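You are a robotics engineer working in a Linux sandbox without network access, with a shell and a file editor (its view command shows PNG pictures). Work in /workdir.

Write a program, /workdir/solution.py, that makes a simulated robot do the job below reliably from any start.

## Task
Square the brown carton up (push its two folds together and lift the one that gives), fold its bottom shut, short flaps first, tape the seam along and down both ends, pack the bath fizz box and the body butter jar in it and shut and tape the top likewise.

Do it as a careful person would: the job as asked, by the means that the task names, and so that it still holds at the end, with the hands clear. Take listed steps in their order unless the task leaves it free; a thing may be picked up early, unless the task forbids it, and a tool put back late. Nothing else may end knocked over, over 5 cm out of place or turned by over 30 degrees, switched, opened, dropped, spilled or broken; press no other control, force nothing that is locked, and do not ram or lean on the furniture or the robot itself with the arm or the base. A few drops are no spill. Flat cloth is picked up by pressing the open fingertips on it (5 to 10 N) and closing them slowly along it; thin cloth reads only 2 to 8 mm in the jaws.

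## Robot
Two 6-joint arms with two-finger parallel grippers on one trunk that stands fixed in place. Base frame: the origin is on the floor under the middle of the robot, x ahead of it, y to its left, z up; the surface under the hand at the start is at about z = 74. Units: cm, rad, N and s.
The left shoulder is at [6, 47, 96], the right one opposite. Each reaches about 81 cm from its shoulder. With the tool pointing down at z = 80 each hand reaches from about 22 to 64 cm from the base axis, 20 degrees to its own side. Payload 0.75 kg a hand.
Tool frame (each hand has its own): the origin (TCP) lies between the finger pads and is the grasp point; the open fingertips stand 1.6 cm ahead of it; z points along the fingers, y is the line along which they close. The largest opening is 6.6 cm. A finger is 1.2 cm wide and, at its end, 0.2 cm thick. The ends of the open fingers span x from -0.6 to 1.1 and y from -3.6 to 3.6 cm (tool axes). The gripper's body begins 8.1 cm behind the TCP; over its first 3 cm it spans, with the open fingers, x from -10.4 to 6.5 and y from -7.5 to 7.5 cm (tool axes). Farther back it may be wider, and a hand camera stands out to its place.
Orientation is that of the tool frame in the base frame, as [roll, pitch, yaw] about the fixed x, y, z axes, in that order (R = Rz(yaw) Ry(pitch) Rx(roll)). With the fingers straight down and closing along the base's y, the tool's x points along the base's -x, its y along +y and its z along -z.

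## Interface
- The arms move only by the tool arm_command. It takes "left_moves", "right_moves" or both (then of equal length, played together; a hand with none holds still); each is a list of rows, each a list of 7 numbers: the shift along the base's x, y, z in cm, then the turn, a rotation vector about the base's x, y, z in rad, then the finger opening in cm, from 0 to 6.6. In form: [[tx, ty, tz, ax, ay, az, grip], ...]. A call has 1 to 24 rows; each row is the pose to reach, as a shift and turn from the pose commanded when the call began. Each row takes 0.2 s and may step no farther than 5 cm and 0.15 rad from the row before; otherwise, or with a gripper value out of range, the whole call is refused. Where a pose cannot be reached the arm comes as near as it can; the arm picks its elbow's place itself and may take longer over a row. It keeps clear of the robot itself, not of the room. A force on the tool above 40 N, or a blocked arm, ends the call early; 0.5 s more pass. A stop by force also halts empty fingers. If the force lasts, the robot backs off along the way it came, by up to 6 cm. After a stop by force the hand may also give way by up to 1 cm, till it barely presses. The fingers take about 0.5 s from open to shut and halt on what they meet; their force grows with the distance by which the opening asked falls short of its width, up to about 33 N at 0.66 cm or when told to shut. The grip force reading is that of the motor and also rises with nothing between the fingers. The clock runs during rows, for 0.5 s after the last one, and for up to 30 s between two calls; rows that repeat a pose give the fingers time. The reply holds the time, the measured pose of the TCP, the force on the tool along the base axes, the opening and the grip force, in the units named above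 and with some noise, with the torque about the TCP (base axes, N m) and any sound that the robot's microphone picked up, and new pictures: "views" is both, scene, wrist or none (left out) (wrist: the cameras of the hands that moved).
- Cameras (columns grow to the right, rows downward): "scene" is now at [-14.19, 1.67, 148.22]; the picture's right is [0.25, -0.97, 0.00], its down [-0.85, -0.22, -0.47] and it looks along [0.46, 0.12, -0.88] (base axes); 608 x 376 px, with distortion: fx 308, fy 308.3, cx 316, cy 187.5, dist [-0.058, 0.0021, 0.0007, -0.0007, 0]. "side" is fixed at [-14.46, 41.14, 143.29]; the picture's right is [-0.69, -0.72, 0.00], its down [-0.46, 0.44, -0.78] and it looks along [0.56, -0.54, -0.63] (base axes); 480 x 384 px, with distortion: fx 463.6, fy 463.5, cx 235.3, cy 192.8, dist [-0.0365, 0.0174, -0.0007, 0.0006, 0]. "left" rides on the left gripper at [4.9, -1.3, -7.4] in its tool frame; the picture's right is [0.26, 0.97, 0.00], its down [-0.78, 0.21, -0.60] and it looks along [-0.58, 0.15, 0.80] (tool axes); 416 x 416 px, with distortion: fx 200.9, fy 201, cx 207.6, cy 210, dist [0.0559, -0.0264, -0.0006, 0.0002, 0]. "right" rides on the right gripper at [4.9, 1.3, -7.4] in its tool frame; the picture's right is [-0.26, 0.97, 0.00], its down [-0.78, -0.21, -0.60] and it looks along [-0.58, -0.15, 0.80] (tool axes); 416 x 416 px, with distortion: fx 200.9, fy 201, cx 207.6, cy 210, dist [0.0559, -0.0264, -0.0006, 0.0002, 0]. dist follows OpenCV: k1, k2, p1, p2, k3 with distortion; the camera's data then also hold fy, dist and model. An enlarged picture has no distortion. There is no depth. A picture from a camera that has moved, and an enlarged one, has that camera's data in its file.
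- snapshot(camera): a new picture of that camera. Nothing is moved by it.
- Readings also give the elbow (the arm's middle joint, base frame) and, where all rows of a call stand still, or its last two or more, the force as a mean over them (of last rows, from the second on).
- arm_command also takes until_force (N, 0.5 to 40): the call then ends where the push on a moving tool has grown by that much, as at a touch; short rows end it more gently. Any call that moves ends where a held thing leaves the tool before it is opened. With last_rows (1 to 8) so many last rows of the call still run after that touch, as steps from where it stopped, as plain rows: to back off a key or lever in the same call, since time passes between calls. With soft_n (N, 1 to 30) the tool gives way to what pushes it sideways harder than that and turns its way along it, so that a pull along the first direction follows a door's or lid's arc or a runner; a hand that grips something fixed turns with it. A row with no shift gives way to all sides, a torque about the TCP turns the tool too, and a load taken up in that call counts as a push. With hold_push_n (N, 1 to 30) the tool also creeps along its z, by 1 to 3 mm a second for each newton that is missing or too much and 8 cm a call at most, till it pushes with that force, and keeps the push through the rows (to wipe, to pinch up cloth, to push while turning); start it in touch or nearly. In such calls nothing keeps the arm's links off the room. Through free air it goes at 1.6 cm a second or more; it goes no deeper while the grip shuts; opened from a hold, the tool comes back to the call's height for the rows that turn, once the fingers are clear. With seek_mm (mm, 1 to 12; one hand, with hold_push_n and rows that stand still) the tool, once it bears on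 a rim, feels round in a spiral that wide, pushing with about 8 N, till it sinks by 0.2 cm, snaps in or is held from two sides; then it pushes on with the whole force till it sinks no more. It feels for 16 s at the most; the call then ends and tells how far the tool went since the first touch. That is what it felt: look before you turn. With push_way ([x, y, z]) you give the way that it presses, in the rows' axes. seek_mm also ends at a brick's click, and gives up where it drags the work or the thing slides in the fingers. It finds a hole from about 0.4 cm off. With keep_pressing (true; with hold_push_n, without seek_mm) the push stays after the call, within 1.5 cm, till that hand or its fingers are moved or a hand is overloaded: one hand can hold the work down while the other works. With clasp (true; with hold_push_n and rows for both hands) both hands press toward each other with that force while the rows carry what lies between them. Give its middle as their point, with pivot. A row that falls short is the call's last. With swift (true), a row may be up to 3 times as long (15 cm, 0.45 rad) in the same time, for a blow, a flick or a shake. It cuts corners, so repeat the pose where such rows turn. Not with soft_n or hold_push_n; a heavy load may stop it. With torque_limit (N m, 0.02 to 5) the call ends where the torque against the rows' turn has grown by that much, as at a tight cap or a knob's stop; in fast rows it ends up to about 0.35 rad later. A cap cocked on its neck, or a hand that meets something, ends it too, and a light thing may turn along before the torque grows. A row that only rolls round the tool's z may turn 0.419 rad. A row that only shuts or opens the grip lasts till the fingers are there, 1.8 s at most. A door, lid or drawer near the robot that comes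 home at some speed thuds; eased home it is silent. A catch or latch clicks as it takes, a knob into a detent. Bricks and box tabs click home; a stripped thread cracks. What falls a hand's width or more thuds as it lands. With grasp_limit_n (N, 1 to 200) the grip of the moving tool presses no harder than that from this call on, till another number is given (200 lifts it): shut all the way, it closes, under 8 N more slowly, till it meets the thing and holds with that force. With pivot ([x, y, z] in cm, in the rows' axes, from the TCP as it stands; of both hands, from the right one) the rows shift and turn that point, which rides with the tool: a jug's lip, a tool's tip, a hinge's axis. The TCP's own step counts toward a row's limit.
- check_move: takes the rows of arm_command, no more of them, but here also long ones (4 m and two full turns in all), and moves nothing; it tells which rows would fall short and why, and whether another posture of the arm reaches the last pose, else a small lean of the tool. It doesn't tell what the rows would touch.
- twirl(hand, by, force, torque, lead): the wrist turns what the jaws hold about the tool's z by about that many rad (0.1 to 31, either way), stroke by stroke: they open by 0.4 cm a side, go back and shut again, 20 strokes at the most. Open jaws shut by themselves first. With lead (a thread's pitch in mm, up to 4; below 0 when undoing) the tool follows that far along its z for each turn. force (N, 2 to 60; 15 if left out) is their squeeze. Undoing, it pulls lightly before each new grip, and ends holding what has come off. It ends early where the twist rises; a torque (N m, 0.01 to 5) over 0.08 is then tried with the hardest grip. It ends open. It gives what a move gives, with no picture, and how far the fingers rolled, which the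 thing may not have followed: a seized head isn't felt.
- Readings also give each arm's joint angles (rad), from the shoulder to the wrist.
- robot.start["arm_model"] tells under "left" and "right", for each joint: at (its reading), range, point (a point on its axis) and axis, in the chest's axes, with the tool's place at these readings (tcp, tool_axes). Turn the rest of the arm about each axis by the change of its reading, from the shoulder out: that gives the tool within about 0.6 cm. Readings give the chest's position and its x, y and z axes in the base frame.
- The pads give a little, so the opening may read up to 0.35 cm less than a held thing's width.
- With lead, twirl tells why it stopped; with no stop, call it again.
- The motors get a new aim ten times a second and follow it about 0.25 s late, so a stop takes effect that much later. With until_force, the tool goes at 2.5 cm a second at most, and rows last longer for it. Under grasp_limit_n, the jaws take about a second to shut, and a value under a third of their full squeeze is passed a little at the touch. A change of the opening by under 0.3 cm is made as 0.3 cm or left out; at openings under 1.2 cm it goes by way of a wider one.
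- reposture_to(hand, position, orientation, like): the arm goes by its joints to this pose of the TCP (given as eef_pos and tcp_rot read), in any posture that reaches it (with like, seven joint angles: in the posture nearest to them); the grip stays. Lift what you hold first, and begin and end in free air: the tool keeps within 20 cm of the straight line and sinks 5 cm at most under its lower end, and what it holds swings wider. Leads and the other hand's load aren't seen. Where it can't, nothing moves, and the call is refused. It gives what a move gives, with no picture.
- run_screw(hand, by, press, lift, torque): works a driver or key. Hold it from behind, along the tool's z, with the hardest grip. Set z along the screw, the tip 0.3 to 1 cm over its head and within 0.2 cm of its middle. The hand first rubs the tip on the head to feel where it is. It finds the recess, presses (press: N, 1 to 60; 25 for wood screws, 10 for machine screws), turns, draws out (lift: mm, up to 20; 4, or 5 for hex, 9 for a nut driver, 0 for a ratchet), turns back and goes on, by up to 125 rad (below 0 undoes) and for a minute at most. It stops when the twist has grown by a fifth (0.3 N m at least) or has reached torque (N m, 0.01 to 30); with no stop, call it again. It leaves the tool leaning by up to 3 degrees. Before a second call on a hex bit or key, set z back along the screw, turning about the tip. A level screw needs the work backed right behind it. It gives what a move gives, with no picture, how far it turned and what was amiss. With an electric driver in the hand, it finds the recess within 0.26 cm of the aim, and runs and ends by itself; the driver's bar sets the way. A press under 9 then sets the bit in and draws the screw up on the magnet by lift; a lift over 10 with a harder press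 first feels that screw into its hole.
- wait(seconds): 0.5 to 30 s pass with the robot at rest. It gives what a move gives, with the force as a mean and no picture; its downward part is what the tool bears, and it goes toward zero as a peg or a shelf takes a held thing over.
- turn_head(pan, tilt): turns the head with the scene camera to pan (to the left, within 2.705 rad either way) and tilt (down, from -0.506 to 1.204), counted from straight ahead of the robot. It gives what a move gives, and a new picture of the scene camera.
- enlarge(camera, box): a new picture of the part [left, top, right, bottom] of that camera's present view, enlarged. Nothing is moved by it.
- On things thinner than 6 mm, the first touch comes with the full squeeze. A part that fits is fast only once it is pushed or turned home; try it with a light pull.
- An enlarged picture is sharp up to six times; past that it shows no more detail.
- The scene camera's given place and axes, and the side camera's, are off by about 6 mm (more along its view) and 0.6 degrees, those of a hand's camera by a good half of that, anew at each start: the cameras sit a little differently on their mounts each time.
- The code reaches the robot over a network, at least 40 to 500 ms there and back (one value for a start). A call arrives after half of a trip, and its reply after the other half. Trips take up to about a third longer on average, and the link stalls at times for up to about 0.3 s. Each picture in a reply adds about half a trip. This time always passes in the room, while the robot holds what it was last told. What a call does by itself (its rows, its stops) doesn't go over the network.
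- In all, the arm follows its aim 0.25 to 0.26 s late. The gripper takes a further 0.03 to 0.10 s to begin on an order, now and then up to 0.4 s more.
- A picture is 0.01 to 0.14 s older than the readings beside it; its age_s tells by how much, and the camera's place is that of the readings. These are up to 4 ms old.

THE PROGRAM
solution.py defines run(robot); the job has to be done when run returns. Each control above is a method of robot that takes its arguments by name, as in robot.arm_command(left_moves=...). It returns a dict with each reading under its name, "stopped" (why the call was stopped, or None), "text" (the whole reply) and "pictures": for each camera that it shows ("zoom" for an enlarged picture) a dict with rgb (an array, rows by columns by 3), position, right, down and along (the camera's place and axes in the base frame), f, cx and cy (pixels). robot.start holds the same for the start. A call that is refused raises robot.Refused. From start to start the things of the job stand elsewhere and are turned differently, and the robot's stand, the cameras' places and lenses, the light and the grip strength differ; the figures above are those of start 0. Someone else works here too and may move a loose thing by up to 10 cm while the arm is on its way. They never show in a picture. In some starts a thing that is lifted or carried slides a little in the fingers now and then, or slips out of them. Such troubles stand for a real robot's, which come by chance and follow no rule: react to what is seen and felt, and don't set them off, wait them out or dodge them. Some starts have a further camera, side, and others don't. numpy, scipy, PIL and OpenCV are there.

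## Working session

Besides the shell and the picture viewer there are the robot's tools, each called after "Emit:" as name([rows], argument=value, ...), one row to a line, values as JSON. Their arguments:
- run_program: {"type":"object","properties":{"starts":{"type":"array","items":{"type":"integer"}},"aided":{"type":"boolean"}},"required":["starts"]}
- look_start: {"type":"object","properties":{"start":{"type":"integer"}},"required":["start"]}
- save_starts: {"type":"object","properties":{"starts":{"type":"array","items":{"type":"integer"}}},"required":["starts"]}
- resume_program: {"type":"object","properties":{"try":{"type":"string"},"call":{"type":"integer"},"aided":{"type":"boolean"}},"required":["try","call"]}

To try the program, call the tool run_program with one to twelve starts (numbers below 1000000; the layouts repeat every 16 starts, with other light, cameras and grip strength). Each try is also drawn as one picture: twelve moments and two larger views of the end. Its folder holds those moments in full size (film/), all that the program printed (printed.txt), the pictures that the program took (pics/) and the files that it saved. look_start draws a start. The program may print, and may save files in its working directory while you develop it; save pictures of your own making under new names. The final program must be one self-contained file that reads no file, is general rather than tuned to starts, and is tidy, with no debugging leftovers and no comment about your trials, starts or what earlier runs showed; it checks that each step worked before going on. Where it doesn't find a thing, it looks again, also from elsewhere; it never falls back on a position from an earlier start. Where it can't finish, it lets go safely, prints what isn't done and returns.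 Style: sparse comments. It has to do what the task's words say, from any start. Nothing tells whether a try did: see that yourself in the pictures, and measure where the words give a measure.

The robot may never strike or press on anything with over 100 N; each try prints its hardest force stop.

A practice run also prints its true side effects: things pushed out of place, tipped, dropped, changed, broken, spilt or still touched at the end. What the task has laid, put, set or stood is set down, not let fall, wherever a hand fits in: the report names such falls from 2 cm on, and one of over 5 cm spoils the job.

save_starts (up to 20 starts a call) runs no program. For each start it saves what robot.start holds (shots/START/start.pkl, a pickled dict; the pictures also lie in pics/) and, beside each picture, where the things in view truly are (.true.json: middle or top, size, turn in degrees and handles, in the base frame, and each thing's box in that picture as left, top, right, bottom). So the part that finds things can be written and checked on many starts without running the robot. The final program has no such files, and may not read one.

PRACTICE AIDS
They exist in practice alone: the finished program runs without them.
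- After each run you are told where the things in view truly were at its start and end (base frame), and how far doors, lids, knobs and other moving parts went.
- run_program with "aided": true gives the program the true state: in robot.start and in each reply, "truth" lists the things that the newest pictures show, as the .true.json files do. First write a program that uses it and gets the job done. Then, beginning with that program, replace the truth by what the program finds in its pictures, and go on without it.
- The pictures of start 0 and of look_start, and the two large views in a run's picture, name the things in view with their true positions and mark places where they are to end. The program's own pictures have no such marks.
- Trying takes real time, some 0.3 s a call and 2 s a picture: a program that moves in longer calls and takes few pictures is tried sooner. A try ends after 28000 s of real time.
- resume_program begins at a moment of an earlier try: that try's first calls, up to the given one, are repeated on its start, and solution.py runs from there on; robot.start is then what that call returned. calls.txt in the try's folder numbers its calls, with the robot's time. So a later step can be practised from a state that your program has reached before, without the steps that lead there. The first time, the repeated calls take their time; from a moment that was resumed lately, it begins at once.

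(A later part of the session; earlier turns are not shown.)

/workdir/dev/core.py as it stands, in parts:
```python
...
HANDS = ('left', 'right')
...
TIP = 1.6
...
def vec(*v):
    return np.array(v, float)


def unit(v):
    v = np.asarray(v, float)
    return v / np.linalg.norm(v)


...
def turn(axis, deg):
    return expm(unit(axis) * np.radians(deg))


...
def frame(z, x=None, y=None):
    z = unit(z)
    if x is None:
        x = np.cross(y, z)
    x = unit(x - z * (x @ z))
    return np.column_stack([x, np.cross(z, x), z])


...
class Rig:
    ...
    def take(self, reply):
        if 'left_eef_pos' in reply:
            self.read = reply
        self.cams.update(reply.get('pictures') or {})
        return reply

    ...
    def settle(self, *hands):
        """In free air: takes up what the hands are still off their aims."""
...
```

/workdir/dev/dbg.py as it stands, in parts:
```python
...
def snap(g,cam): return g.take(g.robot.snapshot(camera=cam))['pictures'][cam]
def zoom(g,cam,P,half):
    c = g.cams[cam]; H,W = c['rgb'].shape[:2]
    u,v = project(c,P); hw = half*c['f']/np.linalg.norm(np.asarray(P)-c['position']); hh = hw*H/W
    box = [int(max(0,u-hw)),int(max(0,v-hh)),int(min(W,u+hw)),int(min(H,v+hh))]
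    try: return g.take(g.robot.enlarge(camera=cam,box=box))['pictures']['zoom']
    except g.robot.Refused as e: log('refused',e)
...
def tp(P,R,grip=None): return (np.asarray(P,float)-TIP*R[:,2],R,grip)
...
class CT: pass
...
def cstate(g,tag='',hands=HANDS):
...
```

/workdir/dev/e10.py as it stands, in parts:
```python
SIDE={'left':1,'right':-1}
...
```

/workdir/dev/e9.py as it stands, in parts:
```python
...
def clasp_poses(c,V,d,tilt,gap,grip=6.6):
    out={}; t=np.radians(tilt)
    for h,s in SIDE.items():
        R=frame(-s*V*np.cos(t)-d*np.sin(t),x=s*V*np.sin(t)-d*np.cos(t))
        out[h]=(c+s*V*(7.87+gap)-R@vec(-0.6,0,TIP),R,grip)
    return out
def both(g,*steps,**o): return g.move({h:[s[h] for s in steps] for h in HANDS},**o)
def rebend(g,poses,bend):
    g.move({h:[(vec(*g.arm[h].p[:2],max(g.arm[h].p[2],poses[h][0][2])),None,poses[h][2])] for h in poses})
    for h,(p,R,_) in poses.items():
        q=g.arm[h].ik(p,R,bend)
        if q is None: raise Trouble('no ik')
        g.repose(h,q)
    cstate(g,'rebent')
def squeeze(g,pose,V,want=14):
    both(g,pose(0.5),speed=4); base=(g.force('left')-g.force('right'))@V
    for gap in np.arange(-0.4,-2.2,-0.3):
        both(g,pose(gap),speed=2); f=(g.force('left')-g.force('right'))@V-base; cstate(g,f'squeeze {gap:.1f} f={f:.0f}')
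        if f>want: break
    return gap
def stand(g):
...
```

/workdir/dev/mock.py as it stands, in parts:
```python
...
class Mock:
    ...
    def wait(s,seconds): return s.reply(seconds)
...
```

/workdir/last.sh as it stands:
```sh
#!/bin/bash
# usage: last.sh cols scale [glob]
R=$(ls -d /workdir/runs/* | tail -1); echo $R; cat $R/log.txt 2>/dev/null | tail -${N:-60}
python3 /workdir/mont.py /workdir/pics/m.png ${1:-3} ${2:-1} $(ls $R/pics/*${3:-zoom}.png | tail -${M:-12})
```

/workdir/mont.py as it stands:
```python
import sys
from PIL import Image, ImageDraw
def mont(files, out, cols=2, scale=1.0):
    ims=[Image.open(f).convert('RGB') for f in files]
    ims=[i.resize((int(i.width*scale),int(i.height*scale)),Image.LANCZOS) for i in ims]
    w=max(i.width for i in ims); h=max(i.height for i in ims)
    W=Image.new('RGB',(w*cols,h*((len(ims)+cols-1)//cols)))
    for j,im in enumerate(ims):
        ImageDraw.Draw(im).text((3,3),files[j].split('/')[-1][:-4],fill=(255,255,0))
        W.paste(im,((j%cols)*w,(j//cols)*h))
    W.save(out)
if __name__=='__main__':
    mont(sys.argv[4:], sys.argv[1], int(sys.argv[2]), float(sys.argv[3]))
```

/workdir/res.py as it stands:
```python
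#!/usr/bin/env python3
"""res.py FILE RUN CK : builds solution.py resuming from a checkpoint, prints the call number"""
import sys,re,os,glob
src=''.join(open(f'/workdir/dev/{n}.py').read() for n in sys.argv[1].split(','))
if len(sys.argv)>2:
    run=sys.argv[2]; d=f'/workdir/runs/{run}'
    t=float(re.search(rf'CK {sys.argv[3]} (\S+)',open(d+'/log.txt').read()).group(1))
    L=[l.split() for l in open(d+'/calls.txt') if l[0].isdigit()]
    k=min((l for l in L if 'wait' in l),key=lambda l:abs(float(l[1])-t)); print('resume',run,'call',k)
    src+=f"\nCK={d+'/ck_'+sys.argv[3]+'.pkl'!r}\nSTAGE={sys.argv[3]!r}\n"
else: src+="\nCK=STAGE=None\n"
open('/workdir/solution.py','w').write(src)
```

```bash
cd /workdir && cat dev/e10.py && cat runs/024_start44/log.txt && cat runs/023_start44/log.txt | tail -30 && ls runs/024_start44 runs/024_start44/pics runs/024_start44/film
```

```text
SIDE={'left':1,'right':-1}
def square(g):
    c = vec(*truth(g)['brown carton']['centre']); yaw=truth(g)['brown carton']['yaw']
    Q = turn(Z,yaw+90); W = lambda *v: vec(c[0],c[1],0)+Q@vec(*v)
    def RL(t): return Q@frame(turn(X,-t)@-Z, x=Y)
    def RR(t): return Q@frame(turn(X,t)@-Z, x=-Y)
    def wall():
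        T=truth(g)
        return T['brown carton left wall']['now'] if 'brown carton left wall' in T else 180-T['brown carton back wall']['now']
    L,R = RL(22),RR(22)
    g.move({'left':[tp(W(0,13,82),L,0),tp(W(0,13,76),L,0)],'right':[tp(W(0,-28,82),R,0),tp(W(0,-28,76),R,0)]})
    g.settle(*HANDS)
    zl,zr=74.45,74.75
    for dl,dr in ((0,0),(0.15,0.15),(-0.1,0.3),(0.2,-0.2)):
        c = vec(*truth(g)['brown carton']['centre'])
        g.move({'left':[tp(W(0,12.5,zl+dl+.5),L),tp(W(0,11.3,zl+dl),L)],'right':[tp(W(0,-27.5,zr+dr+.5),R),tp(W(0,-26.3,zr+dr),R)]},speed=3)
        for k in range(3,7):
            yl,yr = 11.3-0.4*k, -26.3+0.4*k
            ok=g.move({'left':[tp(W(0,yl,zl+dl),L)],'right':[tp(W(0,yr,zr+dr),R)]},speed=2)
            if not ok or g.force('left')[1]-g.force('right')[1]>36: break
        g.move({'right':[tp(W(0,yr+.05,zr+dr+1.2),R),tp(W(0,yr+.3,zr+dr+3.2),R)]},speed=2); cstate(g,'up')
        if wall()>4 or 'mock' in os.getcwd(): break
        g.move({'right':[tp(W(0,yr,zr),R)]},speed=4)
        g.move({'left':[tp(W(0,yl+0.5,zl),L),tp(W(0,13,zl+0.3),L)],'right':[tp(W(0,yr-0.5,zr),R),tp(W(0,-28,zr+0.3),R)]},speed=4)
    def at(th,rho,tl_,tr_,mid,inl=0,inr=0):
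        r,a=np.radians([rho,th-rho]); A=21*vec(0,np.cos(r),np.sin(r)); C=15*vec(0,-np.cos(a),np.sin(a))
        B=vec(0,mid-(A+C)[1]/2,74.35); L,R=RL(tl_),RR(tr_); d=min(1,rho/15)*0.8; e=min(1,(th-rho)/20)*0.7
        return {'left':tp(W(*(B+A+(0.1-inl)*Y))+L[:,2]*d+L[:,0]*0.5*d,L),'right':tp(W(*(B+C+inr*Y))+R[:,2]*e+R[:,0]*0.35,R)}
    def go(*a,speed=5):
        g.move({h:[v] for h,v in at(*a).items()},speed=speed); cstate(g,f'at {a[:2]}')
    for a in ((25,0,22,22,-6.8,0.5,0.3),(40,8,22,22,-7,0.3,0.2),(60,20,25,22,-7),(75,28,28,22,-7),(90,37,32,24,-7),(105,46,36,26,-7),(120,56,40,30,-7),(133,66,40,34,-7)): go(*a)
    zoom(g,'scene',W(0,-7,84),26)
    g.take(g.robot.wait(seconds=10)); cstate(g,'held')
    for a in ((120,68,38,40,-7),(108,72,34,46,-7),(100,78,30,50,-7),(97,85,30,52,-7),(95,91,30,52,-7)): go(*a)
    zoom(g,'scene',W(0,-7,84),26)
    g.move({'left':[(g.arm['left'].p+vec(0,6,0),None,None)],'right':[(g.arm['right'].p+vec(0,-4,2),None,None)]},speed=3); cstate(g,'released')
def clasp_poses(c,V,d,tilt,gap,grip=6.6):
    out={}; t=np.radians(tilt)
    for h,s in SIDE.items():
        R=frame(-s*V*np.cos(t)-d*np.sin(t),x=s*V*np.sin(t)-d*np.cos(t))
        out[h]=(c+s*V*(7.87+gap)-R@vec(-0.6,0,TIP),R,grip)
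    return out
def both(g,*steps,**o): return g.move({h:[s[h] for s in steps] for h in HANDS},**o)
def rebend(g,poses,bend):
    g.move({h:[(vec(*g.arm[h].p[:2],max(g.arm[h].p[2],poses[h][0][2])),None,poses[h][2])] for h in poses})
    for h,(p,R,_) in poses.items():
        q=g.arm[h].ik(p,R,bend)
        if q is None: raise Trouble('no ik')
        g.repose(h,q)
    cstate(g,'rebent')
def squeeze(g,pose,V,want=14):
    both(g,pose(0.5),speed=4); base=(g.force('left')-g.force('right'))@V
    for gap in np.arange(-0.4,-2.2,-0.3):
        both(g,pose(gap),speed=2); f=(g.force('left')-g.force('right'))@V-base; cstate(g,f'squeeze {gap:.1f} f={f:.0f}')
        if f>want: break
    return gap
def stand(g):
    snap(g,'scene'); t=cstate(g,'lying'); w=t.R[:,1]; U=unit(vec(w[0],w[1],0)); V=np.cross(Z,U); c=t.c
    if 'mock' in os.getcwd(): c=vec(35,-9,84.85)
    c=vec(c[0],c[1],85.3)
    d=-U; rebend(g,clasp_poses(c+12*Z,V,unit(Z-U),25,8),-1); both(g,clasp_poses(c,V,d,25,4)); g.settle(*HANDS); cstate(g,'beside')
    gap=squeeze(g,lambda k:clasp_poses(c,V,d,25,k),V); zoom(g,'scene',c,26)
    Vn=Y; c1=vec(36,c[1],0)
    def at(a,up=4.5):
        r=np.radians(a); z=74+11.9*np.sin(r)+10.85*np.cos(r)+up; k=a/90; Vk=unit(V*(1-k)+Vn*k)
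        return clasp_poses(vec(*(c*(1-k)+c1*k)[:2],z),Vk,turn(Vk,a)@-np.cross(Vk,Z),25,gap)
    both(g,clasp_poses(c,V,d,25,0.3),speed=2); cstate(g,'let go')
    d=turn(V,55)@d; both(g,clasp_poses(c,V,d,25,1.5)); t=cstate(g,'rolled')
    gap=squeeze(g,lambda k:clasp_poses(c,V,d,25,k),V)
    for dx,dy,dz,a in ((0,0,3,0),(0,0,10,0),(0,0,10,15),(0,0,10,30),(0,0,10,36),(0,0,10,42),(0,0,10,48),(0,0,10,60),(0,0,10,75),(0,0,10,90)):
        both(g,clasp_poses(c+vec(dx,dy,dz),V,turn(V,a)@d,25,gap),speed=8); t=cstate(g,f'{dx} {dy} {dz} {a}'); log('    ',g.read['left_ft_torque'],g.read['right_ft_torque'])
        if abs(t.th-90)>15: break
    return
    both(g,at(90,0.2),speed=3); cstate(g,'down')
    c=vec(*c1[:2],86.1)
    both(g,clasp_poses(c,Vn,Z,25,3),speed=3); cstate(g,'free'); zoom(g,'scene',c,26)
    both(g,clasp_poses(c+14*Z,Vn,Z,25,8))
STAGES=[('lying',square),('standing',stand)]
def run(robot):
    todo=STAGES
    if CK and 'mock' not in os.getcwd():
        g,extra=load_ck(robot,CK); todo=STAGES[[s[0] for s in STAGES].index(STAGE)+1:]
    else:
        g = Rig(robot)
        for h in HANDS: g.repose(h)
        head(g,0.0,0.85)
    for name,f in todo:
        f(g); snap(g,'scene'); cstate(g,name); save_ck(g,name)
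lying t=48 c=35.2,-6.6,84.5 e1=0.02,-0.24,-0.97 top=1.00,0.06,0.00 th=76 B[-0 0 0 0] T[-0 0 0 0] | l 34.9,4.5,94.6 e=0.2,0.0,0.1 F=11,-12,-0 | r 35.4,-20.2,76.9 e=-0.0,0.0,-0.1 F=7,5,-10 
rebent t=56 c=35.2,-6.6,84.5 e1=0.02,-0.24,-0.97 top=1.00,0.06,0.00 th=76 B[-0 0 0 0] T[-0 0 0 0] | l 34.6,9.5,95.3 e=-0.0,0.1,0.0 F=7,-9,-6 | r 36.7,-22.6,95.8 e=-0.0,0.0,-0.0 F=10,3,-5 
beside t=60 c=35.2,-6.6,84.5 e1=0.02,-0.24,-0.97 top=1.00,0.06,0.00 th=76 B[-0 0 0 0] T[-0 0 0 0] | l 34.8,5.6,85.1 e=-0.2,0.0,-0.1 F=3,-3,4 | r 36.4,-18.7,85.2 e=-0.1,-0.1,-0.1 F=4,3,5 
squeeze -0.4 f=8 t=63 c=35.5,-6.8,84.7 e1=0.01,-0.17,-0.99 top=1.00,0.06,-0.00 th=80 B[-0 0 0 0] T[-0 0 0 0] | l 35.5,1.3,85.1 e=0.2,0.2,-0.2 F=-5,11,7 | r 36.5,-14.6,85.1 e=0.3,-0.3,-0.2 F=-5,-9,6 
squeeze -0.7 f=7 t=64 c=35.5,-6.7,84.8 e1=0.00,-0.08,-1.00 top=1.00,0.07,-0.00 th=86 B[-0 0 0 0] T[-0 0 0 0] | l 35.5,1.1,85.2 e=0.2,0.2,-0.1 F=-4,10,8 | r 36.6,-14.2,85.1 e=0.4,-0.3,-0.2 F=-5,-9,7 
squeeze -1.0 f=13 t=64 c=35.6,-6.8,84.8 e1=0.00,-0.02,-1.00 top=1.00,0.07,-0.00 th=89 B[-0 0 0 0] T[-0 0 0 0] | l 35.6,0.8,85.3 e=0.3,0.2,-0.0 F=-6,14,10 | r 36.6,-14.1,85.1 e=0.4,-0.5,-0.2 F=-6,-12,7 
squeeze -1.3 f=24 t=65 c=35.8,-6.8,84.8 e1=0.00,-0.02,-1.00 top=1.00,0.07,-0.00 th=89 B[-0 0 0 0] T[-0 0 0 0] | l 35.7,0.8,85.2 e=0.4,0.5,-0.1 F=-8,19,12 | r 36.9,-14.1,85.1 e=0.7,-0.7,-0.2 F=-6,-16,8 
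let go t=67 c=35.4,-6.6,84.8 e1=0.00,-0.02,-1.00 top=1.00,0.06,-0.00 th=89 B[-0 0 0 0] T[-0 0 0 0] | l 35.0,2.1,84.8 e=-0.2,0.2,-0.5 F=5,-7,-12 | r 36.1,-15.0,85.0 e=-0.2,-0.1,-0.3 F=5,5,-2 
rolled t=69 c=35.4,-6.6,84.8 e1=0.00,-0.02,-1.00 top=1.00,0.06,-0.00 th=89 B[-0 0 0 0] T[-0 0 0 0] | l 34.8,3.1,84.4 e=-0.1,0.0,-0.4 F=-2,2,-7 | r 36.0,-16.2,84.6 e=-0.1,-0.0,-0.3 F=-4,-0,-8 
squeeze -0.4 f=1 t=72 c=35.4,-6.4,84.8 e1=0.00,-0.04,-1.00 top=1.00,0.06,-0.00 th=88 B[-0 0 0 0] T[-0 0 0 0] | l 34.9,1.2,84.5 e=-0.1,0.1,-0.3 F=-6,9,5 | r 35.9,-14.3,84.7 e=-0.1,0.0,-0.2 F=-7,-6,5 
squeeze -0.7 f=10 t=72 c=35.4,-6.4,84.8 e1=0.00,-0.05,-1.00 top=1.00,0.06,-0.00 th=87 B[-0 0 0 0] T[-0 0 0 0] | l 35.0,1.2,84.3 e=-0.0,0.3,-0.6 F=-7,13,4 | r 36.1,-14.2,84.6 e=0.1,-0.3,-0.2 F=-7,-11,6 
squeeze -1.0 f=4 t=73 c=35.9,-6.1,86.1 e1=-0.00,-0.18,-0.98 top=1.00,-0.02,0.00 th=68 B[-0 0 0 0] T[-0 0 0 0] | l 35.1,0.9,84.3 e=0.0,0.3,-0.5 F=-6,10,5 | r 36.0,-13.8,84.6 e=0.0,-0.1,-0.2 F=-7,-8,5 
squeeze -1.3 f=4 t=74 c=36.1,-6.0,86.7 e1=-0.01,-0.22,-0.98 top=1.00,-0.05,0.00 th=61 B[-0 0 0 0] T[-0 0 0 0] | l 35.1,0.4,84.4 e=0.1,0.2,-0.5 F=-7,11,5 | r 35.9,-13.4,84.7 e=-0.1,-0.1,-0.2 F=-7,-7,6 
squeeze -1.6 f=4 t=75 c=36.3,-5.9,87.0 e1=-0.02,-0.25,-0.97 top=1.00,-0.07,-0.00 th=56 B[-0 0 0 0] T[-0 0 0 0] | l 35.1,0.2,84.4 e=-0.0,0.2,-0.5 F=-6,10,5 | r 35.9,-13.1,84.7 e=-0.0,-0.1,-0.2 F=-7,-8,4 
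squeeze -1.9 f=3 t=76 c=36.6,-5.7,87.2 e1=-0.03,-0.28,-0.96 top=1.00,-0.10,-0.00 th=51 B[-0 0 0 0] T[-0 0 0 0] | l 35.1,-0.1,84.4 e=0.0,0.2,-0.5 F=-5,10,4 | r 35.9,-12.8,84.7 e=-0.0,-0.0,-0.2 F=-7,-7,4 
squeeze -2.2 f=4 t=77 c=36.8,-5.6,87.4 e1=-0.04,-0.31,-0.95 top=0.99,-0.11,-0.00 th=47 B[-0 0 0 0] T[-0 0 0 0] | l 35.1,-0.5,84.3 e=0.0,0.2,-0.5 F=-6,11,4 | r 35.8,-12.5,84.7 e=-0.1,-0.1,-0.2 F=-7,-7,6 
0 0 3 0 t=78 c=36.6,-6.5,87.5 e1=-0.03,-0.29,-0.96 top=0.99,-0.11,-0.00 th=48 B[0 0 0 0] T[-0 0 0 0] | l 34.9,-0.4,87.0 e=-0.2,0.2,-0.9 F=6,-7,-10 | r 35.5,-12.5,87.3 e=-0.3,-0.1,-0.5 F=10,3,-8 
     [-0.25, -0.05, -0.06] [0.32, -0.01, 0.12]
standing t=78 c=36.6,-6.5,87.5 e1=-0.03,-0.29,-0.96 top=0.99,-0.11,-0.00 th=48 B[0 0 0 0] T[-0 0 0 0] | l 34.9,-0.4,87.0 e=-0.2,0.2,-0.9 F=6,-7,-10 | r 35.5,-12.5,87.3 e=-0.3,-0.1,-0.5 F=10,3,-8 
CK standing 79.2
lying t=48 c=35.2,-6.6,84.5 e1=0.02,-0.24,-0.97 top=1.00,0.06,0.00 th=76 B[-0 0 0 0] T[-0 0 0 0] | l 34.9,4.5,94.6 e=0.2,0.0,0.1 F=11,-12,-0 | r 35.4,-20.2,76.9 e=-0.0,0.0,-0.1 F=7,5,-10 
rebent t=56 c=35.2,-6.6,84.5 e1=0.02,-0.24,-0.97 top=1.00,0.06,0.00 th=76 B[-0 0 0 0] T[-0 0 0 0] | l 34.6,9.5,95.3 e=-0.0,0.0,0.0 F=9,-8,-5 | r 36.8,-22.6,95.9 e=0.0,0.0,0.0 F=10,4,-4 
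beside t=60 c=35.2,-6.6,84.5 e1=0.02,-0.24,-0.97 top=1.00,0.06,0.00 th=76 B[-0 0 0 0] T[-0 0 0 0] | l 34.7,5.6,85.2 e=-0.2,0.1,-0.1 F=4,-3,5 | r 36.3,-18.7,85.2 e=-0.2,-0.1,-0.1 F=4,3,4 
squeeze -0.4 f=9 t=63 c=35.4,-6.8,84.7 e1=0.01,-0.16,-0.99 top=1.00,0.07,0.00 th=81 B[-0 0 0 0] T[-0 0 0 0] | l 35.3,1.3,85.2 e=0.1,0.2,-0.1 F=-5,10,9 | r 36.5,-14.5,85.1 e=0.2,-0.3,-0.2 F=-6,-10,8 
squeeze -0.7 f=8 t=63 c=35.6,-6.7,84.8 e1=0.01,-0.09,-1.00 top=1.00,0.07,-0.00 th=85 B[-0 0 0 0] T[-0 0 0 0] | l 35.4,1.0,85.2 e=0.2,0.2,-0.1 F=-5,10,8 | r 36.6,-14.3,85.2 e=0.4,-0.4,-0.1 F=-5,-8,7 
squeeze -1.0 f=12 t=64 c=35.5,-6.7,84.8 e1=0.00,-0.02,-1.00 top=1.00,0.07,-0.00 th=89 B[-0 0 0 0] T[-0 0 0 0] | l 35.5,0.8,85.3 e=0.2,0.3,-0.0 F=-6,13,8 | r 36.5,-14.1,85.2 e=0.3,-0.4,-0.1 F=-6,-9,8 
squeeze -1.3 f=24 t=65 c=35.8,-6.8,84.8 e1=0.00,-0.01,-1.00 top=1.00,0.07,-0.00 th=90 B[-0 0 0 0] T[-0 0 0 0] | l 35.8,0.8,85.2 e=0.4,0.5,-0.1 F=-7,19,11 | r 36.8,-14.1,85.1 e=0.6,-0.7,-0.2 F=-7,-15,9 
lifted t=67 c=35.4,-6.7,86.6 e1=-0.01,0.01,-1.00 top=1.00,0.06,-0.01 th=93 B[-0 0 0 0] T[-0 0 0 0] | l 35.4,0.9,86.7 e=0.1,0.6,-1.2 F=5,-0,-14 | r 36.3,-13.9,87.1 e=0.1,-0.6,-0.7 F=6,-5,-13 
0 0 10 0 t=68 c=35.4,-6.7,94.1 e1=-0.01,0.00,-1.00 top=1.00,0.05,-0.01 th=92 B[-0 0 0 0] T[-0 0 0 0] | l 35.6,0.9,94.3 e=0.3,0.6,-1.0 F=5,-5,-11 | r 36.3,-14.0,94.6 e=0.1,-0.5,-0.7 F=6,-1,-10 
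-8 0 12 0 t=70 c=27.7,-6.6,96.3 e1=0.00,0.00,-1.00 top=1.00,0.05,0.00 th=92 B[-0 0 0 0] T[-0 0 0 0] | l 27.8,1.0,96.6 e=0.5,0.6,-0.7 F=5,-2,-9 | r 28.6,-14.0,96.8 e=0.4,-0.5,-0.5 F=8,-4,-12 
0 0 10 0 t=72 c=35.6,-6.7,94.5 e1=-0.00,0.00,-1.00 top=1.00,0.05,-0.00 th=92 B[-0 0 0 0] T[-0 0 0 0] | l 35.7,0.9,94.7 e=0.3,0.5,-0.5 F=-8,16,4 | r 36.5,-14.0,95.0 e=0.3,-0.6,-0.3 F=-8,-10,6 
8 0 10 0 t=74 c=43.4,-6.7,94.5 e1=-0.01,-0.01,-1.00 top=1.00,0.05,-0.01 th=92 B[-0 0 0 0] T[-0 0 0 0] | l 43.6,0.9,94.6 e=0.3,0.5,-0.7 F=-9,13,4 | r 44.5,-14.1,94.8 e=0.3,-0.6,-0.4 F=-9,-9,4 
0 -9 10 0 t=76 c=35.6,-15.5,94.5 e1=-0.01,0.00,-1.00 top=1.00,0.02,-0.01 th=94 B[-0 0 0 0] T[-0 0 0 0] | l 35.9,-7.9,94.5 e=0.6,0.7,-0.8 F=-6,19,3 | r 36.4,-22.9,95.2 e=0.1,-0.4,-0.1 F=9,-4,-9 
0 5 10 0 t=78 c=35.6,-1.7,94.5 e1=-0.00,-0.01,-1.00 top=1.00,0.08,-0.00 th=90 B[-0 0 0 0] T[-0 0 0 0] | l 35.5,5.9,94.8 e=0.2,0.5,-0.5 F=5,-2,-10 | r 36.7,-9.1,94.9 e=0.5,-0.6,-0.4 F=-7,-14,3 
0 0 14 0 t=80 c=35.5,-6.7,98.4 e1=-0.00,-0.01,-1.00 top=1.00,0.03,-0.00 th=90 B[-0 0 0 0] T[-0 0 0 0] | l 35.8,1.0,98.9 e=0.5,0.6,-0.4 F=-2,10,-9 | r 36.4,-14.1,98.7 e=0.2,-0.6,-0.6 F=8,-1,-10 
0 0 14 -12 t=81 c=35.6,-6.8,98.5 e1=0.21,0.01,-0.98 top=0.98,0.05,0.21 th=90 B[-0 0 0 0] T[-0 0 0 0] | l 35.7,0.8,99.1 e=0.4,0.4,-0.3 F=-3,8,5 | r 36.4,-14.1,98.9 e=0.3,-0.7,-0.5 F=-7,-9,4 
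0 0 14 -24 t=82 c=35.8,-6.7,98.6 e1=0.40,0.03,-0.92 top=0.91,0.06,0.40 th=91 B[-0 0 0 0] T[-0 0 0 0] | l 35.6,0.9,99.2 e=0.4,0.5,-0.4 F=-8,14,5 | r 36.5,-14.0,99.3 e=0.3,-0.5,-0.2 F=-7,-9,6 
0 0 14 0 t=84 c=35.5,-6.7,98.1 e1=-0.01,0.00,-1.00 top=1.00,0.04,-0.01 th=92 B[-0 0 0 0] T[-0 0 0 0] | l 35.7,1.0,98.3 e=0.4,0.6,-1.0 F=0,6,-11 | r 36.4,-14.0,98.6 e=0.2,-0.6,-0.7 F=2,-8,-10 
0 0 14 15 t=85 c=35.4,-6.6,98.3 e1=-0.26,-0.01,-0.97 top=0.97,0.02,-0.26 th=93 B[-0 0 0 0] T[-0 0 0 0] | l 35.8,1.0,98.1 e=0.6,0.6,-1.0 F=-1,9,-10 | r 36.6,-14.1,98.6 e=0.4,-0.7,-0.5 F=-1,-10,-10 
0 0 14 30 t=86 c=35.3,-6.6,98.3 e1=-0.50,-0.04,-0.86 top=0.86,-0.01,-0.50 th=92 B[-0 0 0 0] T[-0 0 0 0] | l 35.8,1.1,97.9 e=0.6,0.7,-1.1 F=-2,11,-10 | r 36.6,-14.2,98.4 e=0.4,-0.8,-0.6 F=-1,-11,-10 
0 0 14 36 t=87 c=35.2,-6.6,98.4 e1=-0.59,-0.04,-0.81 top=0.81,-0.02,-0.59 th=91 B[-0 0 0 0] T[-0 0 0 0] | l 35.8,1.1,97.9 e=0.6,0.7,-1.1 F=-2,12,-10 | r 36.5,-14.3,98.4 e=0.4,-0.8,-0.6 F=-1,-11,-10 
0 0 14 42 t=88 c=34.2,-6.8,96.5 e1=-0.69,-0.00,-0.73 top=0.72,-0.14,-0.68 th=109 B[-0 0 0 0] T[-0 0 0 0] | l 35.6,0.8,98.1 e=0.4,0.4,-0.8 F=-0,4,-9 | r 36.4,-14.1,98.4 e=0.3,-0.6,-0.5 F=-0,-5,-9 
standing t=88 c=34.2,-6.8,96.5 e1=-0.69,-0.00,-0.73 top=0.72,-0.14,-0.68 th=109 B[-0 0 0 0] T[-0 0 0 0] | l 35.6,0.8,98.1 e=0.4,0.4,-0.8 F=-0,4,-9 | r 36.4,-14.1,98.4 e=0.3,-0.6,-0.5 F=-0,-5,-9 
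CK standing 89.4
runs/024_start44:
calls.txt
ck_standing.pkl
film
film.png
log.txt
pics
printed.txt
solution.py
truth.jsonl

runs/024_start44/film:
00_47s.png
01_48s.png
02_48s.png
03_56s.png
04_63s.png
05_63s.png
06_69s.png
07_69s.png
08_75s.png
09_78s.png
10_78s.png
11_79s.png

runs/024_start44/pics:
037_scene.json
037_scene.png
050_zoom.json
050_zoom.png
064_scene.json
064_scene.png
```

View /workdir/start0/pics/000_scene.png

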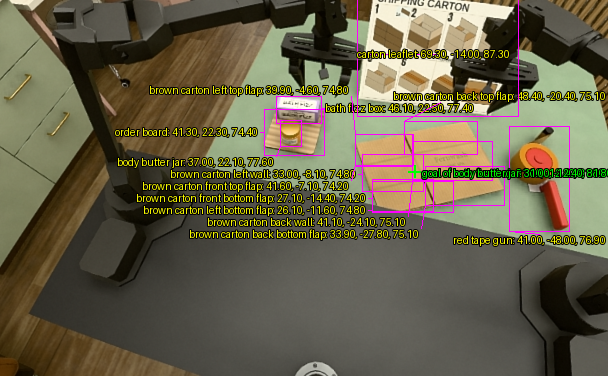

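View /workdir/start0/pics/000_side.png

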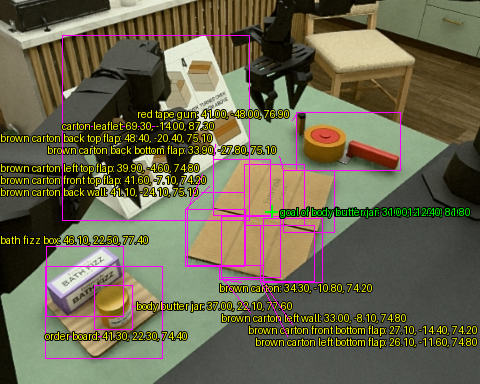

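```bash
cd /workdir && python3 - <<'E'
s=open('dev/e9.py').read()
a=s.index('def stand(g):'); b=s.index('STAGES=')
s=s[:a]+'''def stand(g,T=0):
    snap(g,'scene'); t=cstate(g,'lying'); w=t.R[:,1]; U=unit(vec(w[0],w[1],0)); V=np.cross(Z,U); c=t.c
    if 'mock' in os.getcwd(): c=vec(35,-9,84.85)
    c=vec(c[0],c[1],85.5)
    d=-U; rebend(g,clasp_poses(c+12*Z,V,unit(Z-U),T,8),-1); both(g,clasp_poses(c,V,d,T,4)); g.settle(*HANDS); cstate(g,'beside')
    gap=squeeze(g,lambda k:clasp_poses(c,V,d,T,k),V); zoom(g,'scene',c,26)
    Vn=Y; c1=vec(36,c[1],0)
    def at(a,up=3.5):
        r=np.radians(a); z=74+11.9*np.sin(r)+10.85*np.cos(r)+up; k=a/90; Vk=unit(V*(1-k)+Vn*k)
        return clasp_poses(vec(*(c*(1-k)+c1*k)[:2],z),Vk,turn(Vk,a)@-np.cross(Vk,Z),T,gap)
    both(g,at(0,3),speed=4); cstate(g,'lifted')
    for a in range(15,91,15):
        both(g,at(a-7),at(a),speed=8); cstate(g,f'{a}')
        if a==45: zoom(g,'scene',c,26)
    both(g,at(90,0.2),speed=3); cstate(g,'down')
    c=vec(*c1[:2],86.1)
    both(g,clasp_poses(c,Vn,Z,T,3),speed=3); cstate(g,'free'); zoom(g,'scene',c,26)
    both(g,clasp_poses(c+14*Z,Vn,Z,T,8))
'''+s[b:]
s=s.replace("R@vec(-0.6,0,TIP)","R@vec(-0.6 if tilt else 0.25,0,TIP)")
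open('dev/e11.py','w').write(s)
E
./res.py core,dbg,e11 019_start44 lying && python3 dev/mock.py 12
```

```text
resume 019_start44 call ['28', '47.9', 's', 'wait']
calls 59 clock 87
left qmin [ 0.46  0.1   1.36 -1.15 -1.34 -1.31] qmax [0.93 0.82 2.17 0.73 1.36 0.66]
right qmin [ 0.01 -0.02  1.21 -1.59 -1.57 -2.68] qmax [1.04 0.73 2.32 1.64 1.61 0.94]/workdir/solution.py:239: UserWarning: Gimbal lock detected. Setting third angle to zero since it is not possible to uniquely determine all angles.
  reply = self.take(self.robot.arm_command(**moves, **options))
```

Emit:
resume_program(try="019_start44", call=28, aided=true)

```text
start 44: the program ran to its end; ended at 82 s after 24 calls; force stops 0; side effects: none; picture: runs/025_start44/film.png
truly, at the start (base frame, cm): brown carton middle [34.7, -1.9, 74.2], turned -87.0 degrees; bath fizz box middle [46.5, 24.7, 77.4], turned -86.0 degrees; brown carton inside top [31.0, -2.1, 81.8], turned -87.0 degrees; body butter jar middle [37.4, 24.5, 77.6], turned -89.0 degrees; brown carton left wall middle [34.6, 1.1, 74.8], turned to 2.0 degrees (shut 90.0, open 0.0); order board middle [41.7, 24.6, 74.4], turned -89.0 degrees; brown carton left top flap middle [42.3, 1.5, 74.8], turned to 0.0 degrees (shut 90.0, open 0.0); brown carton left bottom flap middle [26.9, 0.6, 74.8], turned to 0.0 degrees (shut 90.0, open 0.0); brown carton front top flap middle [42.9, -1.5, 74.2], turned to 0.0 degrees (shut 90.0, open 0.0); brown carton front bottom flap middle [26.6, -2.4, 74.2], turned to 0.0 degrees (shut 90.0, open 0.0); brown carton back wall middle [35.6, -16.9, 75.1], turned to 178.0 degrees (shut 90.0, open 0.0); brown carton back top flap middle [43.7, -16.5, 75.1], turned to 0.0 degrees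 (shut 90.0, open 0.0); brown carton back bottom flap middle [27.4, -17.4, 75.1], turned to 0.0 degrees (shut 90.0, open 0.0); brown carton right wall middle [35.7, -19.9, 74.4], turned to 2.0 degrees (shut 90.0, open 0.0); brown carton right top flap middle [43.5, -19.5, 74.4], turned to -0.0 degrees (shut 90.0, open 0.0); brown carton right bottom flap middle [28.0, -20.3, 74.4], turned to -0.0 degrees (shut 90.0, open 0.0)
truly, at the end (base frame, cm): brown carton middle [36.1, 1.1, 85.9], turned -179.0 degrees; bath fizz box middle [46.5, 24.7, 77.4], turned -86.0 degrees; brown carton inside top [36.2, -6.5, 89.6], turned -179.0 degrees; body butter jar middle [37.4, 24.5, 77.6], turned -89.0 degrees; brown carton front bottom flap middle [36.1, 1.1, 94.0], turned to -0.0 degrees (shut 90.0, open 0.0); brown carton back bottom flap middle [34.9, -14.2, 94.0], turned to 0.0 degrees (shut 90.0, open 0.0); brown carton back wall middle [34.9, -14.2, 85.9], turned to 95.4 degrees (shut 90.0, open 0.0); brown carton left bottom flap middle [46.2, -6.4, 93.6], turned to 0.0 degrees (shut 90.0, open 0.0); brown carton right bottom flap middle [24.8, -6.7, 93.6], turned to 0.2 degrees (shut 90.0, open 0.0); brown carton front top flap middle [36.1, 1.1, 77.8], turned to 0.4 degrees (shut 90.0, open 0.0); brown carton left wall middle [46.2, -6.4, 85.9], turned to 84.6 degrees (shut 90.0, open 0.0); brown carton right wall middle [24.8, -6.7, 85.9], turned to 84.6 degrees (shut 90.0, open 0.0); brown carton back top flap middle [34.9, -14.2, 77.8], turned to 0.0 degrees (shut 90.0, open 0.0); order board middle [41.7, 24.6, 74.4], turned -89.0 degrees; brown carton left top flap middle [46.2, -6.4, 78.2], turned to 0.0 degrees (shut 90.0, open 0.0); brown carton right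 top flap middle [24.8, -6.7, 78.2], turned to 0.5 degrees (shut 90.0, open 0.0)
truly, parts that move: brown carton left wall turns from 90 (shut) to 0 (open) degrees: 2 at the start, 2 to 93.2 on the way, 84.6 at the end; brown carton left top flap turns from 90 (shut) to 0 (open) degrees: 0 at the start, 0 to 0 on the way, 0 at the end; brown carton left bottom flap turns from 90 (shut) to 0 (open) degrees: 0 at the start, 0 to 0 on the way, 0 at the end; brown carton front top flap turns from 90 (shut) to 0 (open) degrees: 0 at the start, 0 to 0.4 on the way, 0.4 at the end; brown carton front bottom flap turns from 90 (shut) to 0 (open) degrees: 0 at the start, 0 to 0 on the way, -0 at the end; brown carton back wall turns from 90 (shut) to 0 (open) degrees: 178 at the start, 86.8 to 178 on the way, 95.4 at the end; brown carton back top flap turns from 90 (shut) to 0 (open) degrees: 0 at the start, 0 to 0 on the way, 0 at the end; brown carton back bottom flap turns from 90 (shut) to 0 (open) degrees: 0 at the start, 0 to 0 on the way, 0 at the end
```

```bash
cd /workdir && ./last.sh 3 0.7
```

```text
/workdir/runs/025_start44
lying t=48 c=35.2,-6.6,84.5 e1=0.02,-0.24,-0.97 top=1.00,0.06,0.00 th=76 B[-0 0 0 0] T[-0 0 0 0] | l 34.9,4.5,94.6 e=0.2,0.0,0.1 F=11,-12,-0 | r 35.4,-20.2,76.9 e=-0.0,0.0,-0.1 F=7,5,-10 
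rebent t=57 c=35.2,-6.6,84.5 e1=0.02,-0.24,-0.97 top=1.00,0.06,0.00 th=76 B[-0 0 0 0] T[-0 0 0 0] | l 34.0,9.1,97.6 e=0.0,0.1,-0.0 F=2,-3,5 | r 36.2,-22.3,97.6 e=0.0,0.0,0.1 F=3,2,4 
beside t=61 c=35.2,-6.6,84.5 e1=0.02,-0.24,-0.97 top=1.00,0.06,0.00 th=76 B[-0 0 0 0] T[-0 0 0 0] | l 34.0,5.4,85.0 e=-0.2,0.1,-0.5 F=5,-3,-9 | r 35.5,-18.6,85.3 e=-0.3,-0.2,-0.2 F=6,2,-10 
squeeze -0.4 f=7 t=64 c=35.5,-6.7,84.8 e1=0.00,-0.04,-1.00 top=1.00,0.07,0.00 th=88 B[-0 0 0 0] T[-0 0 0 0] | l 34.8,1.0,85.5 e=0.3,0.1,0.0 F=-6,11,7 | r 35.7,-14.3,85.6 e=0.3,-0.3,0.1 F=-7,-8,8 
squeeze -0.7 f=20 t=64 c=35.5,-6.7,84.9 e1=-0.00,0.00,-1.00 top=1.00,0.07,-0.00 th=90 B[-0 0 0 0] T[-0 0 0 0] | l 34.8,0.8,85.5 e=0.3,0.2,0.0 F=-10,18,11 | r 35.7,-14.2,85.5 e=0.3,-0.5,0.0 F=-8,-13,8 
lifted t=66 c=35.0,-6.7,86.6 e1=-0.01,0.02,-1.00 top=1.00,0.06,-0.01 th=93 B[-0 0 0 0] T[-0 0 0 0] | l 34.4,0.9,86.9 e=-0.1,0.3,-0.9 F=7,0,-11 | r 35.2,-14.1,87.5 e=-0.2,-0.4,-0.3 F=8,-4,-11 
15 t=67 c=35.0,-6.6,90.0 e1=-0.26,0.00,-0.97 top=0.96,0.02,-0.26 th=93 B[-0 0 0 0] T[-0 0 0 0] | l 34.8,1.0,90.3 e=0.1,0.4,-0.8 F=6,-2,-11 | r 35.4,-14.0,90.9 e=-0.1,-0.3,-0.3 F=9,-1,-10 
30 t=69 c=35.1,-6.5,92.1 e1=-0.50,-0.02,-0.86 top=0.86,-0.02,-0.50 th=90 B[-0 0 0 0] T[-0 0 0 0] | l 35.5,1.1,92.3 e=0.5,0.5,-0.7 F=-2,9,-9 | r 35.5,-14.1,92.7 e=-0.0,-0.3,-0.3 F=9,-4,-10 
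45 t=70 c=35.1,-6.5,93.1 e1=-0.71,-0.02,-0.71 top=0.71,-0.04,-0.71 th=89 B[-0 0 0 0] T[-0 0 0 0] | l 35.6,1.1,93.1 e=0.4,0.5,-0.6 F=-2,7,-8 | r 35.6,-14.1,93.5 e=-0.0,-0.4,-0.3 F=10,-4,-10 
60 t=72 c=35.1,-6.6,93.1 e1=-0.87,-0.03,-0.50 top=0.50,-0.03,-0.87 th=87 B[-0 0 0 0] T[-0 0 0 0] | l 35.8,1.1,93.1 e=0.3,0.5,-0.3 F=-9,12,4 | r 35.7,-14.2,93.1 e=-0.0,-0.4,-0.4 F=2,-7,4 
75 t=74 c=35.2,-6.5,92.1 e1=-0.97,-0.02,-0.26 top=0.26,-0.05,-0.96 th=86 B[-0 0 0 0] T[-0 0 0 0] | l 36.1,1.1,91.8 e=0.4,0.5,-0.3 F=-8,11,6 | r 35.7,-14.1,91.8 e=-0.2,-0.4,-0.2 F=-6,-8,3 
90 t=75 c=35.6,-6.4,90.0 e1=-1.00,-0.02,0.00 top=-0.00,-0.05,-1.00 th=86 B[-0 0 0 0] T[-0 0 0 0] | l 36.4,1.1,89.4 e=0.4,0.5,-0.3 F=-8,13,6 | r 36.1,-14.1,89.7 e=0.1,-0.3,0.0 F=-9,-10,6 
down t=77 c=35.7,-6.4,86.7 e1=-1.00,-0.03,0.00 top=-0.00,-0.05,-1.00 th=84 B[-0 0 0 0] T[-0 0 0 0] | l 36.6,1.1,86.1 e=0.6,0.5,-0.3 F=-7,12,7 | r 36.1,-14.1,86.3 e=0.1,-0.3,-0.0 F=-7,-9,7 
free t=79 c=35.5,-6.5,85.9 e1=-1.00,-0.01,0.00 top=-0.00,0.00,-1.00 th=85 B[-0 0 0 0] T[0 0 0 0] | l 35.9,4.5,86.0 e=-0.1,0.2,-0.4 F=8,-8,-11 | r 35.7,-17.6,86.2 e=-0.3,-0.1,-0.2 F=8,3,-10 
standing t=81 c=35.5,-6.5,85.9 e1=-1.00,-0.01,0.00 top=-0.00,0.00,-1.00 th=85 B[-0 0 0 0] T[0 0 0 0] | l 35.9,9.5,100.0 e=-0.1,0.2,-0.3 F=9,-6,-6 | r 35.7,-22.5,100.4 e=-0.3,-0.1,0.0 F=-2,1,-8 
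CK standing 82.3
```

View /workdir/pics/m.png

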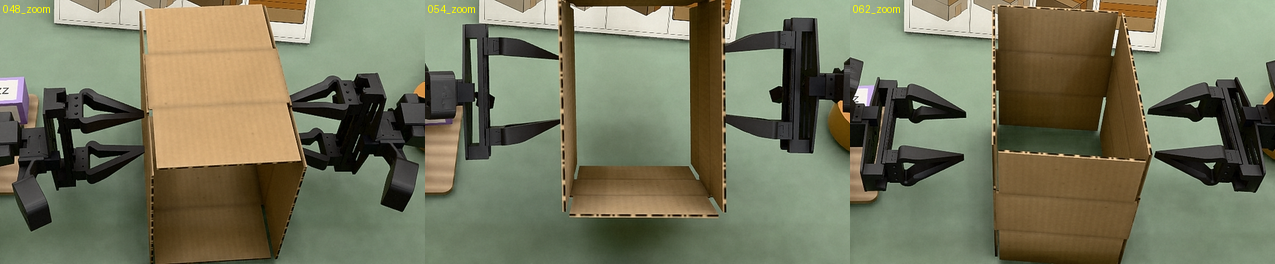

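```bash
cd /workdir && cat > dev/e12.py <<'E'
def carton(g,tag=''):
    t=cstate(g,tag)
    if 'mock' in os.getcwd(): t=CT(); t.c=vec(35.5,-6.5,85.9); t.R=np.diag([-1.,1,-1])[:,[0,2,1]]; t.th=np.pi/2
    U=unit(vec(*t.R[:2,0],0)); U*=np.sign(U[0]); return t.c,U,np.cross(Z,U)
def shorts(g):
    c,U,V=carton(g,'begin')
    END={'left':-1,'right':1}
    def pose(f,r=5.2,up=0):
        out={}; a=np.radians(f)
        for h,e in END.items():
            s=SIDE[h]; z=turn(V,e*8)@turn(U,-s*18)@-Z
            R=frame(z,x=s*V)
            P=c+e*U*10.7+Z*(3.9+up)+r*(Z*np.cos(a)-e*U*np.sin(a))+0.35*(e*U*np.cos(a)+Z*np.sin(a))
            out[h]=tp(P,R,0)
        return out
    rebend(g,pose(-25,up=7),1); both(g,pose(-25)); g.settle(*HANDS); cstate(g,'ready')
    def fold(to,hold,frm):
        for f in list(range(frm,to,15))+[to]:
            both(g,pose(f),speed=4)
            if f in(30,60,to): cstate(g,f'f {f}')
        if hold: g.take(g.robot.wait(seconds=hold))
        zoom(g,'scene',c,26)
        both(g,*[pose(f) for f in range(to-15,14,-15)],speed=6); cstate(g,'back'); g.take(g.robot.wait(seconds=3)); cstate(g,'later')
    fold(90,0,0); fold(90,20,30); fold(108,0,30); fold(108,20,30)
    both(g,pose(15,up=8))
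def longs(g):
    c,U,V=carton(g,'begin')
    def pose(f,r=5.2,up=0):
        out={}; a=np.radians(f)
        for h,s in SIDE.items():
            R=frame(turn(U,-s*30)@-Z,x=s*V if 0 else -s*V)
            P=c+s*V*7.7+Z*(4.3+up)+r*(Z*np.cos(a)-s*V*np.sin(a))+0.35*(s*V*np.cos(a)+Z*np.sin(a))
            out[h]=tp(P,R,0)
        return out
    both(g,pose(-25,up=9),free=True); both(g,pose(-25)); g.settle(*HANDS)
    for f in (0,8,16,24,32,45,60,75,90):
        ok=both(g,pose(f),speed=3); cstate(g,f'f {f}')
        if f in (24,90): zoom(g,'scene',c,26)
        if not ok: break
    g.take(g.robot.wait(seconds=5))
    both(g,*[pose(f) for f in range(f-15,-16,-15)],speed=6); cstate(g,'back'); zoom(g,'scene',c,26)
STAGES=[('lying',square),('standing',stand),('shorts',shorts),('longs',longs)]
E
./res.py core,dbg,e11,e12 025_start44 standing && python3 dev/mock.py 12 2>&1 | tail -5
```

```text
resume 025_start44 call ['52', '82.3', 's', 'wait']
    ~~~~~~^^^^^^^^^^^^^^^^^^^^
  File "/workdir/solution.py", line 438, in rebend
    if q is None: raise Trouble('no ik')
                  ^^^^^^^^^^^^^^^^^^^^^^
<run_path>.Trouble: no ik
```

```bash
cd /workdir && sed -i 's/z=turn(V,e\*8)@turn(U,-s\*18)@-Z/z=turn(V,e*8-6)@turn(U,-s*22)@-Z/; s/pose(-25,up=7),1); both(g,pose(-25))/pose(-18,up=4.5),1); both(g,pose(-18))/; s/both(g,pose(15,up=8))/both(g,pose(25,up=6))/' dev/e12.py && ./res.py core,dbg,e11,e12 025_start44 standing && python3 dev/mock.py 12 2>&1 | tail -5
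```

```text
resume 025_start44 call ['52', '82.3', 's', 'wait']
/workdir/solution.py:239: UserWarning: Gimbal lock detected. Setting third angle to zero since it is not possible to uniquely determine all angles.
  reply = self.take(self.robot.arm_command(**moves, **options))
calls 127 clock 219
left qmin [ 0.46  0.1   1.13 -1.16 -1.34 -1.31] qmax [1.31 0.82 2.17 0.73 1.36 2.34]
right qmin [ 0.01 -0.03  0.84 -1.59 -1.57 -2.68] qmax [1.04 0.73 2.32 1.64 1.61 2.04]
```

Emit:
resume_program(try="025_start44", call=52, aided=true)

```text
start 44: the program ran to its end; ended at 220 s after 65 calls; force stops 1, the hardest at 40 N; side effects: none; picture: runs/026_start44/film.png
truly, at the start (base frame, cm): brown carton middle [34.7, -1.9, 74.2], turned -87.0 degrees; bath fizz box middle [46.5, 24.7, 77.4], turned -86.0 degrees; brown carton inside top [31.0, -2.1, 81.8], turned -87.0 degrees; body butter jar middle [37.4, 24.5, 77.6], turned -89.0 degrees; brown carton left wall middle [34.6, 1.1, 74.8], turned to 2.0 degrees (shut 90.0, open 0.0); order board middle [41.7, 24.6, 74.4], turned -89.0 degrees; brown carton left top flap middle [42.3, 1.5, 74.8], turned to 0.0 degrees (shut 90.0, open 0.0); brown carton left bottom flap middle [26.9, 0.6, 74.8], turned to 0.0 degrees (shut 90.0, open 0.0); brown carton front top flap middle [42.9, -1.5, 74.2], turned to 0.0 degrees (shut 90.0, open 0.0); brown carton front bottom flap middle [26.6, -2.4, 74.2], turned to 0.0 degrees (shut 90.0, open 0.0); brown carton back wall middle [35.6, -16.9, 75.1], turned to 178.0 degrees (shut 90.0, open 0.0); brown carton back top flap middle [43.7, -16.5, 75.1], turned to 0.0 degrees (shut 90.0, open 0.0); brown carton back bottom flap middle [27.4, -17.4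, 75.1], turned to 0.0 degrees (shut 90.0, open 0.0); brown carton right wall middle [35.7, -19.9, 74.4], turned to 2.0 degrees (shut 90.0, open 0.0); brown carton right top flap middle [43.5, -19.5, 74.4], turned to -0.0 degrees (shut 90.0, open 0.0); brown carton right bottom flap middle [28.0, -20.3, 74.4], turned to -0.0 degrees (shut 90.0, open 0.0)
truly, at the end (base frame, cm): brown carton middle [35.4, 1.0, 85.9], turned 163.0 degrees; bath fizz box middle [46.5, 24.7, 77.4], turned -86.0 degrees; brown carton inside top [33.3, -6.3, 89.6], turned 163.0 degrees; body butter jar middle [37.4, 24.5, 77.6], turned -89.0 degrees; brown carton front bottom flap middle [35.4, 0.9, 94.0], turned to 1.4 degrees (shut 90.0, open 0.0); brown carton back bottom flap middle [31.1, -13.6, 94.0], turned to 1.4 degrees (shut 90.0, open 0.0); brown carton left bottom flap middle [40.3, -8.4, 91.6], turned to 62.0 degrees (shut 90.0, open 0.0); brown carton back wall middle [31.1, -13.7, 85.9], turned to 90.0 degrees (shut 90.0, open 0.0); brown carton right bottom flap middle [26.4, -4.3, 91.4], turned to 65.7 degrees (shut 90.0, open 0.0); brown carton left wall middle [43.5, -9.4, 85.9], turned to 90.0 degrees (shut 90.0, open 0.0); brown carton right wall middle [23.0, -3.3, 85.9], turned to 90.0 degrees (shut 90.0, open 0.0); brown carton back top flap middle [31.1, -13.6, 77.8], turned to 1.4 degrees (shut 90.0, open 0.0); brown carton front top flap middle [35.4, 1.0, 77.8], turned to 1.0 degrees (shut 90.0, open 0.0); brown carton left top flap middle [43.5, -9.4, 78.2], turned to 0.0 degrees (shut 90.0, open 0.0); brown carton right top flap middle [23.1, -3.3, 78.2], turned to 0.5 degrees (shut 90.0, open 0.0); order board middle [41.7, 24.6, 74.4], turned -89.0 degrees
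truly, parts that move: brown carton left wall turns from 90 (shut) to 0 (open) degrees: 2 at the start, 2 to 93.2 on the way, 90 at the end; brown carton left top flap turns from 90 (shut) to 0 (open) degrees: 0 at the start, 0 to 0 on the way, 0 at the end; brown carton left bottom flap turns from 90 (shut) to 0 (open) degrees: 0 at the start, 0 to 104 on the way, 62 at the end; brown carton front top flap turns from 90 (shut) to 0 (open) degrees: 0 at the start, -2 to 3.8 on the way, 1 at the end; brown carton front bottom flap turns from 90 (shut) to 0 (open) degrees: 0 at the start, -6 to 6.1 on the way, 1.4 at the end; brown carton back wall turns from 90 (shut) to 0 (open) degrees: 178 at the start, 86.8 to 178 on the way, 90 at the end; brown carton back top flap turns from 90 (shut) to 0 (open) degrees: 0 at the start, -1 to 3 on the way, 1.4 at the end; brown carton back bottom flap turns from 90 (shut) to 0 (open) degrees: 0 at the start, -7.8 to 6.1 on the way, 1.4 at the end
```

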